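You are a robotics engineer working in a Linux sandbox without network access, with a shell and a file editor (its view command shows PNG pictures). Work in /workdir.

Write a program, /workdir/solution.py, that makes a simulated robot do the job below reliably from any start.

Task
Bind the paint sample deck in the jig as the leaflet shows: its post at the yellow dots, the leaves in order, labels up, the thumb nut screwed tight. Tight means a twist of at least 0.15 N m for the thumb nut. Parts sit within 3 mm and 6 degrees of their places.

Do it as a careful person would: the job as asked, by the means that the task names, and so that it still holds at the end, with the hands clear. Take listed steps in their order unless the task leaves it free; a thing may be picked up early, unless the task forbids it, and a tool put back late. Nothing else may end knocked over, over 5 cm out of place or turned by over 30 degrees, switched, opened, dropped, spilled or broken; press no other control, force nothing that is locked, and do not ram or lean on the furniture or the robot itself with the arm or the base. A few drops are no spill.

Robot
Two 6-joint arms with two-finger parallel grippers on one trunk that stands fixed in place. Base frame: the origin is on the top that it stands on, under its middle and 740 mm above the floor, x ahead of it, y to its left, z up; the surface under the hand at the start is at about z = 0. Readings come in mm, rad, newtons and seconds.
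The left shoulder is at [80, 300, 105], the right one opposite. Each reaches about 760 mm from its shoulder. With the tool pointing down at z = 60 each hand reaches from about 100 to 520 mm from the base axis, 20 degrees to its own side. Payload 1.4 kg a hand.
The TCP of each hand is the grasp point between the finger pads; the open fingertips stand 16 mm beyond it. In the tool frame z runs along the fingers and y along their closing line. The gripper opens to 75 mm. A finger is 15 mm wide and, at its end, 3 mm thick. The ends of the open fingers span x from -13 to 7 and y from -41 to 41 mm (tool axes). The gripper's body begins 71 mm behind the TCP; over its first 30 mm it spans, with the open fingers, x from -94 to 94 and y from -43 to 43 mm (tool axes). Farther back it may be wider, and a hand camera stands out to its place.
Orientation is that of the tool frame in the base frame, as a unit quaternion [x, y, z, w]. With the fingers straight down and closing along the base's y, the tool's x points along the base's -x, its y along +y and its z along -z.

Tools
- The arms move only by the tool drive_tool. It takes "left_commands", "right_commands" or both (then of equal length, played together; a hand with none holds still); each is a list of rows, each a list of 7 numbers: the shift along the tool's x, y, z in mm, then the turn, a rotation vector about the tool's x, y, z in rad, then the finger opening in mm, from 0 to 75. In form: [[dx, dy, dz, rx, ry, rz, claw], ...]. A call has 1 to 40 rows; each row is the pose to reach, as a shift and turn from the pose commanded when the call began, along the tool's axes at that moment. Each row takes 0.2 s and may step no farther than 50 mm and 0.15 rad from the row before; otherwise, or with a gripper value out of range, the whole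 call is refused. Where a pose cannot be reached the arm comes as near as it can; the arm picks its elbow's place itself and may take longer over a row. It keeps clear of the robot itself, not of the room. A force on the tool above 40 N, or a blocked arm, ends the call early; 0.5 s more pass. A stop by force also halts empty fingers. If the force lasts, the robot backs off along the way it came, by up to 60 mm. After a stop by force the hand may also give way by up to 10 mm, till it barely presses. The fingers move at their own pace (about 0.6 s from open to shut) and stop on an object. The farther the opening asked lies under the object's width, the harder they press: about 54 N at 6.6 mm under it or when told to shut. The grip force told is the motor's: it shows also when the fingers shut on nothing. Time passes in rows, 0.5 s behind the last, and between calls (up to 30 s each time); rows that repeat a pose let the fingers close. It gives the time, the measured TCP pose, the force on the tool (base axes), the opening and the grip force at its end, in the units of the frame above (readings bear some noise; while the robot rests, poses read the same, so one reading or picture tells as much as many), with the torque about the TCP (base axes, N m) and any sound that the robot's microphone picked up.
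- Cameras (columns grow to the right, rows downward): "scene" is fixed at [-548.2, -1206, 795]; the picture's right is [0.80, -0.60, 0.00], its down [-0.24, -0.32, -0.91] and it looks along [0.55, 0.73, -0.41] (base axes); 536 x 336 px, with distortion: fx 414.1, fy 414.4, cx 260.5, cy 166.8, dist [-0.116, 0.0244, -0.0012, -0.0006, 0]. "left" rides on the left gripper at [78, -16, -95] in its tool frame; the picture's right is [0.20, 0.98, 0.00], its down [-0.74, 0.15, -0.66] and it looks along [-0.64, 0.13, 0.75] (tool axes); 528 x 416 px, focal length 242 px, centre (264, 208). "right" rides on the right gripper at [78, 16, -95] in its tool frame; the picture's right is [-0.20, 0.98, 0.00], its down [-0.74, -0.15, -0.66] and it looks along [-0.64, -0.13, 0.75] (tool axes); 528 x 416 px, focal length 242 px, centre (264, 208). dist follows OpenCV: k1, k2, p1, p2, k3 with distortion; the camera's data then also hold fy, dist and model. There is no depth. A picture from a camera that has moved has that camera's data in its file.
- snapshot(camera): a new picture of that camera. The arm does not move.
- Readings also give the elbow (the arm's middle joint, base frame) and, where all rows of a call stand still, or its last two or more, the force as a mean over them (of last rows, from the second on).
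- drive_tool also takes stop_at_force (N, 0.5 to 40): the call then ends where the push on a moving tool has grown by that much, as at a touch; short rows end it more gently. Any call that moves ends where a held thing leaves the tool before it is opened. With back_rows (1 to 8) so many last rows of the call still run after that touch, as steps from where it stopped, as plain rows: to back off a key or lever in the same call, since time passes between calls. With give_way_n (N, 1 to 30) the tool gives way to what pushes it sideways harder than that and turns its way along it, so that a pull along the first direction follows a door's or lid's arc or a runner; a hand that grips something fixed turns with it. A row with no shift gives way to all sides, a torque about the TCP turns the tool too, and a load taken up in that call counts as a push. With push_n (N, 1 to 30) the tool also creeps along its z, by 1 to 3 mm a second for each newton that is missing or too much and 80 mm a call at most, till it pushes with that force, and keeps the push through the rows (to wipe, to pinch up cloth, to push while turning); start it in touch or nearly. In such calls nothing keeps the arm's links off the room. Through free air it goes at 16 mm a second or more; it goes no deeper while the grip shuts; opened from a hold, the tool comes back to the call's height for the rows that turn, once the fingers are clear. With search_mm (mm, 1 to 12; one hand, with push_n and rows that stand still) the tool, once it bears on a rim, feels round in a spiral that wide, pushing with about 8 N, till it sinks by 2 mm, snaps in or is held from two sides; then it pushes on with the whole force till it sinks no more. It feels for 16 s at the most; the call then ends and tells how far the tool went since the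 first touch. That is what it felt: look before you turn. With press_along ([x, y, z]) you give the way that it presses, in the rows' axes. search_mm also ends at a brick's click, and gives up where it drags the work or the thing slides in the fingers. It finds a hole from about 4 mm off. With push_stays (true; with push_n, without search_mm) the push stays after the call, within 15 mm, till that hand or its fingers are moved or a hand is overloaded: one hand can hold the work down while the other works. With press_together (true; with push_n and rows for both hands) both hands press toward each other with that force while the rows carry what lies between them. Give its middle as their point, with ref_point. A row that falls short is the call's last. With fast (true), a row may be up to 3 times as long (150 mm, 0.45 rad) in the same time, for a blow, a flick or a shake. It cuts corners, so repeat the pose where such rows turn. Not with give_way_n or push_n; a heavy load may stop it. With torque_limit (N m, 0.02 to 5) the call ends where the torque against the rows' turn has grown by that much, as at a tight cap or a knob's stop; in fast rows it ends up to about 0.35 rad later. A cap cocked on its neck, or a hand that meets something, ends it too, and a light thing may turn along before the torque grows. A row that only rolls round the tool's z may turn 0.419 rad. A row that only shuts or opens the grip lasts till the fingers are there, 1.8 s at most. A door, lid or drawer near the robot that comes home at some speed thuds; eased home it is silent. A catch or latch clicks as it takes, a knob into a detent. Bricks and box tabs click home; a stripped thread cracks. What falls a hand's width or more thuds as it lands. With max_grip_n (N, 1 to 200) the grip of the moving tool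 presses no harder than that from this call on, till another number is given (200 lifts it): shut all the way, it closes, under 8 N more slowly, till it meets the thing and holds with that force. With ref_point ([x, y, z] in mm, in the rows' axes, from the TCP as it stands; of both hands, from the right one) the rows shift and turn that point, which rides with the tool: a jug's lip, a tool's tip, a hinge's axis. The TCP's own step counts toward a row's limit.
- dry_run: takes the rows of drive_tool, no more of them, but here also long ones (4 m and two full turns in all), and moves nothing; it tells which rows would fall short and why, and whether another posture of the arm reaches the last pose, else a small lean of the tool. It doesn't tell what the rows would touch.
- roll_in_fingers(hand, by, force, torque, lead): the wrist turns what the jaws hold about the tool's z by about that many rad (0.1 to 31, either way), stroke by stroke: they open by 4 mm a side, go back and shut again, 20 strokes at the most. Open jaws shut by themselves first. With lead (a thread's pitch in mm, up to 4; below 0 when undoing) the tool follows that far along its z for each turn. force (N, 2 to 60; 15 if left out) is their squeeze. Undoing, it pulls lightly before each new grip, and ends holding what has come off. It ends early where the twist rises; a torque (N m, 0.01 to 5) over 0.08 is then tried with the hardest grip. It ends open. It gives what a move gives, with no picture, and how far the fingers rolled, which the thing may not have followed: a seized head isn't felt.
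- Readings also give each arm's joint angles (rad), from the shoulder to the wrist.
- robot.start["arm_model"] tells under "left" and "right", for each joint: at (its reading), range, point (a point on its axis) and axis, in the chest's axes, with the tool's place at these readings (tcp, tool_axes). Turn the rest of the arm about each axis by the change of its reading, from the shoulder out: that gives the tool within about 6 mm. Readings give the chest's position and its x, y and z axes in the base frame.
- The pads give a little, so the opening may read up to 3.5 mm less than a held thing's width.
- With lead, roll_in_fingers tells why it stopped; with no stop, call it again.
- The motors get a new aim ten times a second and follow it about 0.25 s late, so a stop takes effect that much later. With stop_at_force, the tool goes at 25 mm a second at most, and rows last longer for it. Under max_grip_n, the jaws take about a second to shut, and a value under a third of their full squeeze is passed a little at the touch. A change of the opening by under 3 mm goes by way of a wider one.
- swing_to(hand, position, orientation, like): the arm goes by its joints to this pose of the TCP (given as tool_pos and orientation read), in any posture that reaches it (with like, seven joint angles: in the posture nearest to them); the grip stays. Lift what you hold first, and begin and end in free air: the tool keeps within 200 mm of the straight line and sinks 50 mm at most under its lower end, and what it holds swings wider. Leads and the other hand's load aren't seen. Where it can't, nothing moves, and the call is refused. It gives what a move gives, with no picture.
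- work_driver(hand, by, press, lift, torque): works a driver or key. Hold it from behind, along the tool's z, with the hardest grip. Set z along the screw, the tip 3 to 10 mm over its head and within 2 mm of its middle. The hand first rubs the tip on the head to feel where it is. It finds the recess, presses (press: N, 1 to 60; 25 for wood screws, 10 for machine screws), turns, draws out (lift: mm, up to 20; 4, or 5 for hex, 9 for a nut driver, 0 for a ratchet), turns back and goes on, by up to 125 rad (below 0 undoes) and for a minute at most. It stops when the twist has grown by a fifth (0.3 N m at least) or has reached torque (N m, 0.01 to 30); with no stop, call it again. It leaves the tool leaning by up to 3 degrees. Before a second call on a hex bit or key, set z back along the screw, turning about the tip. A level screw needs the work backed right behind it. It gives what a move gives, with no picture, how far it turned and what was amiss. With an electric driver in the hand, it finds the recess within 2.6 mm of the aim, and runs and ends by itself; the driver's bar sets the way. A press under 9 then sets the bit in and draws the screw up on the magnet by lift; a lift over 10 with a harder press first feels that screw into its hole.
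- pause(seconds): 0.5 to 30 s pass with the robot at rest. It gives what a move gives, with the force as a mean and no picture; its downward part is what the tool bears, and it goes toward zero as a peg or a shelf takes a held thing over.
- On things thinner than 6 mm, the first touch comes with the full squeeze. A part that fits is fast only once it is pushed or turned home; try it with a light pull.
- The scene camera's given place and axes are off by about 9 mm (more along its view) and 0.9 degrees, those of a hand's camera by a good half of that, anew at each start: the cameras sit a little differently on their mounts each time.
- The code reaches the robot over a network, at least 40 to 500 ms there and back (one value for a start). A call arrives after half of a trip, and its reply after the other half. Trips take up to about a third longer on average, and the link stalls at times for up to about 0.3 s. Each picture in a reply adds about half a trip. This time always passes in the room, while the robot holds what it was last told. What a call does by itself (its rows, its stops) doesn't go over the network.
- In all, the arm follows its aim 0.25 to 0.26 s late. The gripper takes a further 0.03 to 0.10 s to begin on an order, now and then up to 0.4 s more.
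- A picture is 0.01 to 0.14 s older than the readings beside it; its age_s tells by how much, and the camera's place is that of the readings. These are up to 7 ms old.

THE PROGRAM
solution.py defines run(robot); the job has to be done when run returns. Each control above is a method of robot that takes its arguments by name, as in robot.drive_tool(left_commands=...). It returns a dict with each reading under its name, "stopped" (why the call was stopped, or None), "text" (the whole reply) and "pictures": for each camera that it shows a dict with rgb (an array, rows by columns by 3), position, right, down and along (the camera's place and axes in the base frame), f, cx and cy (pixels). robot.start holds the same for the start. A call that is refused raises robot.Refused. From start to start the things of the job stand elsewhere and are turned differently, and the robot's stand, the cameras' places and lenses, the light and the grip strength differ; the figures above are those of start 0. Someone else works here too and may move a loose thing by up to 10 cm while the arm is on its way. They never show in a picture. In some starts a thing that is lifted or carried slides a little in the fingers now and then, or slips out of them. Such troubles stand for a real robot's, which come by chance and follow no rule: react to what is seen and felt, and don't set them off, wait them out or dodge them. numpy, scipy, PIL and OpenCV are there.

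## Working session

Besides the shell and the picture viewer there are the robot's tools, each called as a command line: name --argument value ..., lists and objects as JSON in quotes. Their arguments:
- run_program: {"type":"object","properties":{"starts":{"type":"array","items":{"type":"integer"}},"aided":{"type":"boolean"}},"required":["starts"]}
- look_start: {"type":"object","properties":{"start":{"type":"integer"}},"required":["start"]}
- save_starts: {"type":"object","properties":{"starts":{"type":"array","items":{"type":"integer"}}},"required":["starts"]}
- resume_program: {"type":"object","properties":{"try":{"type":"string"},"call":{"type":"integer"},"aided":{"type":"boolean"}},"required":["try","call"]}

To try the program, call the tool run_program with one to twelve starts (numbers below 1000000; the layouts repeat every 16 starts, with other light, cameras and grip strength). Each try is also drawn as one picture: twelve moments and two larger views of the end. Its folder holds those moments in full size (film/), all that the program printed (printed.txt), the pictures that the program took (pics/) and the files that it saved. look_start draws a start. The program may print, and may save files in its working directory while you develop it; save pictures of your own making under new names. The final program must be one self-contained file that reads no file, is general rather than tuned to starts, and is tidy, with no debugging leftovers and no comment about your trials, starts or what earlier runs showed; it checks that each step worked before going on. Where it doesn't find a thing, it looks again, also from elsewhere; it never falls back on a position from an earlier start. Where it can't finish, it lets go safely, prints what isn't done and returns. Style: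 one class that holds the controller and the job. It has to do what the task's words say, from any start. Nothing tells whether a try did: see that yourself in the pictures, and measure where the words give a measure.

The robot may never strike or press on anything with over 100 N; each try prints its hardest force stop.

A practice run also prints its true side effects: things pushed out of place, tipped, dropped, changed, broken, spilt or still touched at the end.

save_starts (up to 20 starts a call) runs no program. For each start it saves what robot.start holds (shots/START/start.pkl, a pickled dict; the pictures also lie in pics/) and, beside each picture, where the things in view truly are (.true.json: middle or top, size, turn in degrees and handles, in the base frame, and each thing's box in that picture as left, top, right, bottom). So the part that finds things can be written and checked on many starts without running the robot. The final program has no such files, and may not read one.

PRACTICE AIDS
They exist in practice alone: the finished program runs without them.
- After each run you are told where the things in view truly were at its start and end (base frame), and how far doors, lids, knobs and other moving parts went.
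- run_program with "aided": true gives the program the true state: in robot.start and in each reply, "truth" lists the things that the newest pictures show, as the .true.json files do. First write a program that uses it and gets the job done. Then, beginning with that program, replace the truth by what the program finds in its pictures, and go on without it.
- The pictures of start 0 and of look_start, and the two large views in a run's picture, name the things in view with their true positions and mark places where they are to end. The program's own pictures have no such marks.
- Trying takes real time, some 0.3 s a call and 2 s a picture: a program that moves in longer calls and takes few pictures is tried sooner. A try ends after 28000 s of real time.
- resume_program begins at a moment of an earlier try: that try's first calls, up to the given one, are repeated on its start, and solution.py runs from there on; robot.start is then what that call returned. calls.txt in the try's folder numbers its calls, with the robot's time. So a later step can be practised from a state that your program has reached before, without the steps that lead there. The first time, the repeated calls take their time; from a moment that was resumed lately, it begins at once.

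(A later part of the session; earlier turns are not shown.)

```bash
cd /workdir && cat src/72_plan.py
```

```text
    # ------------------------------------------------------------ planning

    def seat(self, thing):
        """The pose at which a part belongs."""
        jig, height = self.placed(self.jig), JIG_BED + THICK * len(self.stack) + thing.height
        if thing is self.back:
            return jig @ flat(0, 0, height)
        x, y, _ = (inverse(jig) @ self.placed(self.post))[:3, 3]
        return jig @ flat(x, y, height) if thing.round else jig @ flat(x, y, height, y / 115) @ flat(-POST_X, 0, 0)

    def offset(self, thing):
        """How far from their places a part's hole and its other end are, in the jig's axes."""
        points = np.array([(x * (not thing.round), 0, -thing.height) for x in (POST_X, -POST_X)])
        return carry(inverse(self.seat(thing)) @ self.placed(thing), points) - points

    def sits(self, thing):
        """Whether a part lies in its place; the nut may still be at the start of the thread."""
        off = self.offset(thing)
        if thing is self.nut:
            return length((off[0] - 3 * UP) / (3.5, 3.5, 6)) < 1 and tilt_of(self.placed(thing)) < 12 * DEG
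        if thing is self.back and off[:, 2].max() > 1.5 + 0.4 * thing.tries:
            return False
        return (length(off / (2.5, 2.5, 4.5)) < (1, 1.4)).all()

    def facing(self, arm, thing, T, grip, lead=0.0):
        """The tool's pose that holds a part at a pose; round parts are turned as suits the arm."""
        if not thing.round:
            return T @ grip
        dx, dy = T[:2, 3] - arm.point[0, :2]
        return T @ flat(0, 0, 0, np.arctan2(dy, dx) + lead + np.pi - heading_of(T @ grip)) @ grip

    @staticmethod
    def span(thing, grip):
        """How wide a part is where it is gripped: the back cover may be taken by its post."""
        return 6.0 if carry(grip, TIP)[2] > 10 else thing.width

    def grips(self, thing, T, awkward=False):
        """The arms and the tool poses (in its frame) with which to hold a part that lies at a pose, best first.

        For a part that lies awkwardly there are more, in an order that varies from try to try.
        """
        rises = (0, 2.7)[:1 + awkward]
        if thing.round:
            holds = [(0, (-11 if thing is self.nut else -4.5) + rise, heading, rise / 2) for rise in rises for heading in range(0, 360, 20)]
        else:
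            holds = [(x, rise - 5, heading, rise / 2 + abs(x - 18) / 30) for rise in rises for heading in (0, 180)
                     for x in (18, 34, 0, -20, -40, 52, -56, 70, -70)[:None if awkward else 1]]
        if thing is self.back:
            holds += [(POST_X, 20, heading, np.cos(heading * DEG) ** 2 - 1.5) for heading in range(0, 360, 20)]
        inward, hand, options = unit((self.placed(self.jig) - T)[:2, 3]), hand_points(thing.width + GAP)[::5], []
        for arm, (x, z, heading, cost), pitch in itertools.product(self.arms, holds, range(-35 * awkward, 36, 5)):
            grip = pointing_down(x, 0, z, heading * DEG, pitch * DEG) @ pose(-TIP)
            tool = T @ grip
            stretch = length(tool[:2, 3] - arm.point[0, :2])
            if stretch < 620 and tool[1, 3] / arm.point[0, 1] > -0.5 and tool[2, 2] < -0.7:
                cost += stretch / 100 + abs(pitch - 9) / 10 + 8 * abs(tool[2, 1]) + tool[:2, 0] @ inward
                cost += intrusion(carry(tool, hand)).clip(0).sum() / 15 + awkward * thing.tries * self.random.random()
                options.append((cost, arm, grip))
        return [option[1:] for option in sorted(options, key=lambda option: option[0])]

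    def obstacles(self, thing):
        return [other for other in (self.jig, *self.parts[len(self.stack):]) if other.base is not None and other is not thing]

    def gap(self, points, thing):
        """How near points come to any thing but this one."""
        return min(distance_to(other.shape, carry(inverse(self.placed(other)), points)).min() for other in self.obstacles(thing))

    def can_take(self, arm, thing, T, grip, margin, opening=GAP, room=1.0):
        """Whether the arm reaches a part at a pose with a grip, the hand keeping off the table and other things."""
        tool = T @ grip
        wide, shut = (carry(tool, hand_points(self.span(thing, grip) + extra)) for extra in (opening, -6))
        if wide[:, 2].min() < -6 or intrusion(wide)[1] > 6 * (1 - room) or self.gap(wide, thing) < room or self.gap(shut, thing) < room - 1.5:
            return False
        return self.reaches(arm, tool, raised(tool, 25), margin=margin)

    def keeps_clear(self, arm, tool):
        """Whether the arm gets to a tool pose without meeting the robot itself."""
        back = inverse(forward(arm, arm.q + arm.lag)[0])
        rows = [[*map(float, step_of(back @ forward(arm, q)[0])), OPEN] for q in self.route(arm, raised(tool, -5))[::-2][::-1]]
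        text = self.robot.dry_run(**{arm.name + "_commands": rows[-40:]})["text"]
        if "every row" not in text: print("  dry", text[text.find("("):][:90])  # DEV
        return self.keeps_clear(arm, tool) if "other arm" in text and self.make_room(arm) else "would meet" not in text

    def can_seat(self, arm, thing, grip, margin):
        """Whether the arm brings a part into its place with this grip, the fingers passing the jig's guides."""
        tool = self.facing(arm, thing, self.seat(thing), grip)
        hand = carry(inverse(self.placed(self.jig)) @ raised(tool, 4), hand_points(self.span(thing, grip) + GAP - 4))
        return distance_to(self.jig.shape, hand).min() > 0 and self.reaches(
            arm, tool, raised(tool, 42 - THICK * len(self.stack)), margin=margin)

    def sweep(self, arm, grip):
        """The leads between which an arm can turn the nut on the post with this grip."""
        ends = []
        for step in (10 * DEG, -10 * DEG):
            lead = 0.0
            while abs(lead) < 105 * DEG and self.reaches(
                    arm, self.facing(arm, self.nut, raised(self.seat(self.nut), 10), grip, lead + step), margin=3 * DEG):
                lead += step
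            ends.append(lead)
        return ends

    def direct_grips(self, thing, T, margin):
        """The arms and grips that bring a part from a pose straight into the jig."""
        return ((arm, grip, GAP) for arm, grip in self.grips(thing, T)
                if self.can_seat(arm, thing, grip, margin) and self.can_take(arm, thing, T, grip, margin))

    def any_grips(self, thing, T):
        """The arms, grips and openings with which a part can be taken: first for the way into the jig, then ever tighter."""
        if thing.tries < 3:
            yield from self.direct_grips(thing, T, 5 * DEG)
            yield from self.direct_grips(thing, T, 3 * DEG)
        grips = dict(enumerate(self.grips(thing, T, True)))
        for margin, opening, room in ((5, GAP, 1.0), (3, 11.0, 1.0), (2, 11.0, -1.0), (1, 9.0, -2.5)):
            for i, (arm, grip) in list(grips.items()):
                if self.can_take(arm, thing, T, grip, margin * DEG, opening, room):
                    yield *grips.pop(i), opening

    def plan(self, thing):
        T = self.placed(thing)
        return next((option for option in self.any_grips(thing, T) if self.keeps_clear(option[0], T @ option[1])),
                    None) or self.lose(thing, "is out of reach")

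    def stage(self, arm, thing):
        """The tool's pose at a free place on the table, if may be one from which the held part can go into the jig."""
        grip, ahead, free = self.in_hand(arm), heading_of(self.placed(self.jig)), []
        outline = ring(0, 0, 0, 30) if thing.round else np.r_[border(80, 30), grid((-10, 45, 4), (-45, 45))]
        places = [flat(x, y, thing.height, ahead + heading * DEG) for x in range(170, 351, 30) for y in range(-80, 81, 20)
                  for heading in ((0, -80, 80) if thing.round else range(-180, 180, 30))]
        for T in sorted(places, key=lambda T: length(T[:2, 3] - (250, -30)) + 40 * abs(wrap(heading_of(T) - ahead))):
            points, tool = carry(T, outline), self.facing(arm, thing, T, grip, heading_of(T) - ahead)
            if (np.abs(points[:, :2] - (265, -10)) < (140, 112)).all() and self.gap(points + 3 * UP, thing) > 8 and self.reaches(
                    arm, tool, raised(tool, 20), margin=3 * DEG):
                if any(self.direct_grips(thing, T, 5 * DEG)):
                    return tool
                free.append(tool)
                if len(free) > 25:
                    break
        return free[0] if free else arm.source
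```

```bash
cd /workdir && cat src/74_hand.py
```

```text
    # ------------------------------------------------------------ handling

    def fingers(self, arm, width, force=SQUEEZE):
        arm.aim = width
        self.take_readings(self.robot.drive_tool(**{arm.name + "_commands": [[0.0] * 6 + [float(width)]] * 3}, max_grip_n=force))

    def in_hand(self, arm):
        """The tool's pose in the frame of the part that it holds."""
        return inverse(self.placed(arm.held)) @ self.tool(arm)

    def pick(self, thing):
        arm, grip, opening = self.plan(thing)
        print("  plan", arm.name, round(heading_of(self.placed(thing) @ grip) / DEG % 360 - 180), round(180 - tilt_of(grip) / DEG), self.placed(thing)[:3, 3], round(tilt_of(self.placed(thing)) / DEG), carry(grip, TIP).round(), opening)  # DEV

        def goal(height=0.0):
            return raised(self.placed(thing) @ grip, height)

        if goal()[1, 3] / arm.point[0, 1] < 0.6:
            self.make_room(arm)
        arm.span = self.span(thing, grip)
        rise = 24.0 if arm.span < 10 else 14.0
        self.travel(arm, goal(rise + 35), width=arm.span + opening)
        self.loosen(thing, SHIFTED)
        thing.tries += 1
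        if not self.confirm(arm, thing) or self.sits(thing) or not self.reaches(arm, goal(), margin=DEG):
            return
        self.slide(arm, goal(rise), 8)
        if not self.confirm(arm, thing):
            return
        self.settle(arm, goal(rise), TIP, 1.5, 3, 2 * DEG, 3)
        self.slide(arm, goal(), 4, touching=True)
        if carry(goal(), TIP)[2] > 2:
            self.settle(arm, goal(), TIP, 2.0, 1.2, 3 * DEG, 2)
        else:
            self.sink(arm, TIP, (self.tool(arm) - goal())[2, 3] + 1.5)
        e = step_of(inverse(goal()) @ self.tool(arm)) / (1, 1, 1, DEG, DEG, DEG)  # DEV
        self.fingers(arm, 0)
        if abs(arm.width - arm.span + 1.5) > 3.5:
            print("  width", arm.width, e)  # DEV
            self.fingers(arm, arm.span + opening)
            self.lose(thing, "didn't come between the fingers")
        arm.held, arm.source = thing, self.tool(arm)
        self.assume(thing, self.placed(thing), SHIFTED * (1, 1, 1, 3, 3, 2), arm)
        self.slide(arm, raised(self.tool(arm), 30), 8)
        fit = self.watch(arm, "lifted")[0]
        print("  grip", e.round(1), arm.width, "in hand", (step_of(inverse(grip) @ self.in_hand(arm)) / (1, 1, 1, DEG, DEG, DEG)).round(1), fit and round(fit.quality, 2))  # DEV

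    def let_go(self, arm, parent=None):
        thing, arm.held = arm.held, None
        self.fingers(arm, arm.span + GAP - 4)
        self.assume(thing, self.placed(thing), SHIFTED * (1, 1, 1.5, 2, 2, 1), parent)
        self.slide(arm, raised(self.tool(arm), 45), 8)

    def lay_down(self, arm, tool):
        print("  stage", tool[:3, 3], heading_of(tool) / DEG)  # DEV
        self.make_room(arm)
        self.travel(arm, raised(tool, 20))
        self.slide(arm, tool, 4, touching=True)
        self.let_go(arm)

    def prospect(self, arm, tool):
        """How much of the jig and the post the camera would see past the held part, from this pose of the tool."""
        to_camera = inverse(self.camera(arm))
        held = [(arm.held.shape, to_camera @ self.placed(arm.held))]
        to_camera = to_camera @ self.tool(arm) @ inverse(tool)
        return sum(weight * len(visible_edges(arm.view, thing.shape, to_camera @ self.placed(thing), held))
                   for thing, weight in ((self.jig, 1), (self.post, 10)) if thing.base is not None)

    def expect_post(self, tip):
        """Takes the post's tip to be near a place, within the play that the jig leaves to the back cover."""
        x, y, _ = np.clip(carry(inverse(self.placed(self.jig)), tip) - (POST_X, 0, 0), -1, 1)
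        self.assume(self.post, self.placed(self.jig) @ flat(POST_X + x, y, JIG_BED + THICK + POST_HEIGHT), (0.6, 0.6, 0.2, 0, 0, 0), self.jig)

    def watch(self, arm, tag=""):
        """Learns from one picture where the part that is due, the jig and the post are; gives their fits."""
        self.loosen(self.due, 0.1 * SHIFTED)
        view = self.picture(arm)
        fits = [self.track(view, thing) if thing.base is not None else None for thing in (self.due, self.jig, self.post)]
        if arm.held and not fits[0]:
            fits[0] = self.regain(view, arm.held)
        self.report(tag, fits)  # DEV
        return fits

    def approach(self, arm, goal, top):
        """Brings the held part over the jig, after a look from beside it. Makes sure of both."""
        thing = arm.held
        self.make_room(arm)
        self.travel(arm, max((goal(top + 22, (0, y)) for y in (0, -35, 35, -60, 60)), key=lambda tool: self.prospect(arm, tool)))
        self.loosen(self.jig, SHIFTED * LEVEL)
        seen, jig, _ = self.watch(arm, "aside")
        if not jig or jig.colour < 0.45:
            self.lose(self.jig, "isn't where it was")
        require(self.can_seat(arm, thing, self.in_hand(arm), DEG), f"the {thing.name} has shifted in the fingers")
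        self.slide(arm, goal(top + 10 + 10 * (not seen)), 10)
        if not self.watch(arm, "over")[0] and not seen:
            self.lay_down(arm, self.stage(arm, thing))
            raise RuntimeError(f"the {thing.name} wasn't to be seen in the fingers")

    def put_in(self, arm):
        """Lowers the held part into the jig; the nut is started on its thread."""
        thing = arm.held
        bottom = np.array([0 if thing.round else POST_X, 0, -thing.height])
        entry = JIG_STOP - JIG_BED if thing is self.back else POST_HEIGHT - THICK * (len(self.stack) - 1)
        depth = PILOT if thing is self.nut else min(entry, 8.0)
        first, last = self.sweep(arm, self.in_hand(arm)) if thing is self.nut else (0.0, 0.0)
        bias = np.zeros(3)

        def goal(height, aside=(0, 0)):
            return self.facing(arm, thing, self.seat(thing) @ pose((*aside, height) - bias), self.in_hand(arm), 0.7 * first)

        self.approach(arm, goal, JIG_TOP - JIG_BED if thing is self.back else entry)
        outward = unit((self.sink_way(arm, TIP) @ self.seat(thing)[:3, :3])[:2])
        aims = [0.3 * outward] + [1.1 * turn(a * DEG * UP)[:2, :2] @ outward for a in (0, 120, 240)]
        if thing is self.back:
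            self.settle(arm, goal(JIG_TOP - JIG_BED + 6), carry(inverse(self.in_hand(arm)), (-58, 0, 0)), 1.5, 3, 1.5 * DEG, 4)
            self.slide(arm, goal(entry + 9), 4)
            self.watch(arm, "low")
            aims = [(0, 0), (0.8, 0), (-1.2, 0)]
        # The nut sinks too little to judge by eye alone, so it first feels for the height of the post's tip.
        feeler = -3.5 * outward
        for aim in [feeler] * (thing is self.nut) + aims:
            for _ in range(3):
                point = carry(inverse(self.in_hand(arm)), bottom)
                way = self.sink_way(arm, point)
                self.settle(arm, pose(5 * way) @ goal(entry - 0.5, aim), point, 0.55, 2.0, 1.5 * DEG, 8)
                self.watch(arm, "aim")
                off = self.offset(thing)[0] + bias
                miss = (off - (off[2] - entry + 0.5) * way @ self.seat(thing)[:3, :3])[:2] - aim
                print("        miss", miss.round(1))  # DEV
                if length(miss) < 0.75:
                    break
            self.sink(arm, point, off[2] - entry + depth + 3)
            if thing is self.back:
                self.slide(arm, goal(-2, (2.2, 0)), 2, touching=True)
            self.loosen(thing, 0.5 * SHIFTED)
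            self.loosen(self.jig, 0.2 * SHIFTED * LEVEL)
            self.watch(arm, "sunk")
            off = self.offset(thing) + bias
            if aim is not feeler and (off[:, 2].max() < 2.4 + 0.3 * thing.tries if thing is self.back else off[0, 2] < entry - 0.6 * depth):
                break
            # Where the part came to rest tells how far off its distance from the camera was judged.
            sight = carry(inverse(self.seat(thing)), self.camera(arm)[:3, 3]) - bottom - off[0]
            bias += sight / sight[2] * np.clip(entry - 0.4 - off[0, 2], -2.5, 2.5) * (thing is not self.back)
            print("  FELT" if aim is feeler else "  MISS", bias)  # DEV
            self.sink(arm, point, -depth - 6)
            self.watch(arm, "up")
        else:
            raise RuntimeError(f"the {thing.name} won't go in")
        if thing is self.nut:
            self.wind(arm, self.in_hand(arm), last, entry - depth - bias[2], PRESS, torque_limit=TWIST)
        elif thing is not self.back:
            self.slide(arm, goal(1), 3, touching=True)
        self.let_go(arm, self.jig)
        self.loosen(self.jig, 0.5 * SHIFTED * LEVEL)
        if thing is not self.back:
            self.expect_post(self.placed(self.post)[:3, 3])
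        if not self.watch(arm, "done")[0]:
            self.lose(thing, "isn't to be seen in the jig")

    def accept(self, thing):
        """Counts a part that sits in its place to the stack."""
        self.assume(thing, self.seat(thing) if thing is not self.back else self.placed(thing), 0.1 * SHIFTED, self.jig)
        self.stack.append(thing)
        if thing is self.back:
            self.expect_post(carry(self.placed(thing), (POST_X, 0, POST_HEIGHT)))
        if not thing.round:
            self.jig.shape = jig_shape(len(self.stack))
            self.jig.probes = [(colour, 0.7 * weight, points) for colour, weight, points in JIG_PROBES] + [
                (colour, 0.3 * weight, points + (JIG_BED + THICK * len(self.stack)) * UP) for colour, weight, points in thing.probes]

    # ------------------------------------------------------------ the nut

    def lead_of(self, arm):
        dx, dy = self.seat(self.nut)[:2, 3] - arm.point[0, :2]
        return wrap(heading_of(self.tool(arm)) - np.pi - np.arctan2(dy, dx))

    def wind(self, arm, grip, last, height, press=0.0, **options):
        """Swings the tool round the post to a lead, as for a nut at a height over its seat. Gives the twist on the wrist.

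        Joints that hardly move get no lead for their friction, and the command lies lower by press, so that the deck stays down.
        """
        first, place, postures = self.lead_of(arm), raised(self.seat(self.nut), height), [arm.q]
        for lead in np.linspace(first, last, int(abs(last - first) / (8 * DEG)) + 2)[1:]:
            postures.append(self.posture(arm, self.facing(arm, self.nut, place, grip, lead), postures[-1], MARGIN / 3))
        band = arm.band * self.loads(arm, arm.q)
        lags = band.mean(0) + 0.4 * (band[1] - band[0]) * np.tanh(np.diff(postures, axis=0) / (0.5 * DEG))
        lags[:, 1] -= press / self.point_rates(arm, TIP)[2, 1]
        reply = self.send(arm, list(np.clip(postures[1:] + lags, arm.low + 1e-3, arm.high - 1e-3)), **options)
        return reply[arm.name + "_wrist_torque"] @ forward(arm, arm.q)[0][:3, 2]

    def tighten(self):
        """Turns the nut down stroke by stroke, until it lies on the washer and withstands the twist."""
        nut, opening = self.nut, self.nut.width + GAP - 4
        grips = [pointing_down(0, 0, -10, 0, pitch * DEG) @ pose(-TIP * UP) for pitch in (0, 3, 6, 10, 15, 20, 25, 30)]
        (first, last), arm, grip = max(((self.sweep(arm, grip), arm, grip) for grip in grips for arm in self.arms),
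                                       key=lambda option: option[0][0] - option[0][1] + tilt_of(option[2]))
        print("  tighten", arm.name, first / DEG, last / DEG, round(180 - tilt_of(grip) / DEG))  # DEV
        require(first - last > 30 * DEG, "the thumb nut can't be turned where it is")

        def goal(height):
            return self.facing(arm, nut, raised(self.seat(nut), height), grip, first)

        self.make_room(arm)
        self.travel(arm, goal(28), width=opening)
        self.loosen(self.jig, SHIFTED * LEVEL)
        if not self.watch(arm, "above")[1]:
            self.lose(self.jig, "isn't where it was")
        self.slide(arm, goal(max(self.offset(nut)[0, 2], 0.0)), 4)
        idle = []
        for _ in range(int(9 * 2 * np.pi / (first - last))):
            self.loosen(nut, 0.5 * SHIFTED)
            if not self.watch(arm, "stroke")[0] or not self.sits(nut):
                self.lose(nut, "isn't on the post")
            height = max(self.offset(nut)[0, 2], 0.0)
            self.settle(arm, goal(height), TIP * UP, 1.2, 2.0, 2 * DEG, 3)
            self.fingers(arm, 0, FIRM if height < 3.5 else SQUEEZE)
            require(abs(arm.width - nut.width + 2) < 3.5, "the thumb nut didn't come between the fingers")
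            twist = -self.wind(arm, grip, first - 10 * DEG, height, PRESS) - max(idle, default=0.15) if height < 3.5 else 0.0
            print("      width", arm.width, "twist", round(twist, 2), "idle", np.round(idle[-1:], 2))  # DEV
            if twist < 0.8 * TWIST:
                self.wind(arm, grip, last, height, PRESS, torque_limit=float(np.clip(TWIST - twist, 0.15, TWIST)))
            self.fingers(arm, opening)
            if twist >= 0.8 * TWIST:
                self.slide(arm, raised(self.tool(arm), 45), 8)
                self.watch(arm, "tight")  # DEV
                return self.accept(nut)
            idle.append(abs(self.wind(arm, grip, first, height)))
        raise RuntimeError("the thumb nut doesn't get tight")

    # ------------------------------------------------------------ the job

    def advance(self, thing):
        """Takes the next step toward having a part in its place."""
        self.find(self.jig)
        arm = next((arm for arm in self.arms if arm.held), None)
        if arm and self.can_seat(arm, thing, self.in_hand(arm), 2 * DEG):
            self.put_in(arm)
        elif arm:
            self.lay_down(arm, self.stage(arm, thing))
        elif thing.base is None:
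            self.find(thing)
        elif not self.sits(thing):
            self.pick(thing)
        elif thing is self.nut:
            self.tighten()
        else:
            self.accept(thing)

    def add(self, thing):
        """Brings a part into its place, starting anew from how things are after each trouble."""
        self.due = thing
        for _ in range(STEPS):
            try:
                self.advance(thing)
            except (RuntimeError, self.robot.Refused) as trouble:
                print(f"Trouble: {trouble}.")
                print("   at", self.robot.n)  # DEV
            if thing in self.stack:
                return True
        return False

    def bind(self):
        for arm in self.arms:
            self.picture(arm, self.robot.start)
        if all(self.add(part) for part in self.parts):
            print("The deck is bound and the thumb nut is tight.")
        else:
            print("Not done:", ", ".join(part.name for part in self.parts if part not in self.stack))
        for arm in self.arms:
            with contextlib.suppress(RuntimeError, self.robot.Refused):
                if arm.held:
                    self.lay_down(arm, arm.source)
            with contextlib.suppress(RuntimeError, self.robot.Refused):
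                self.park(arm)


def run(robot):
    DeckBinder(robot).bind()
```

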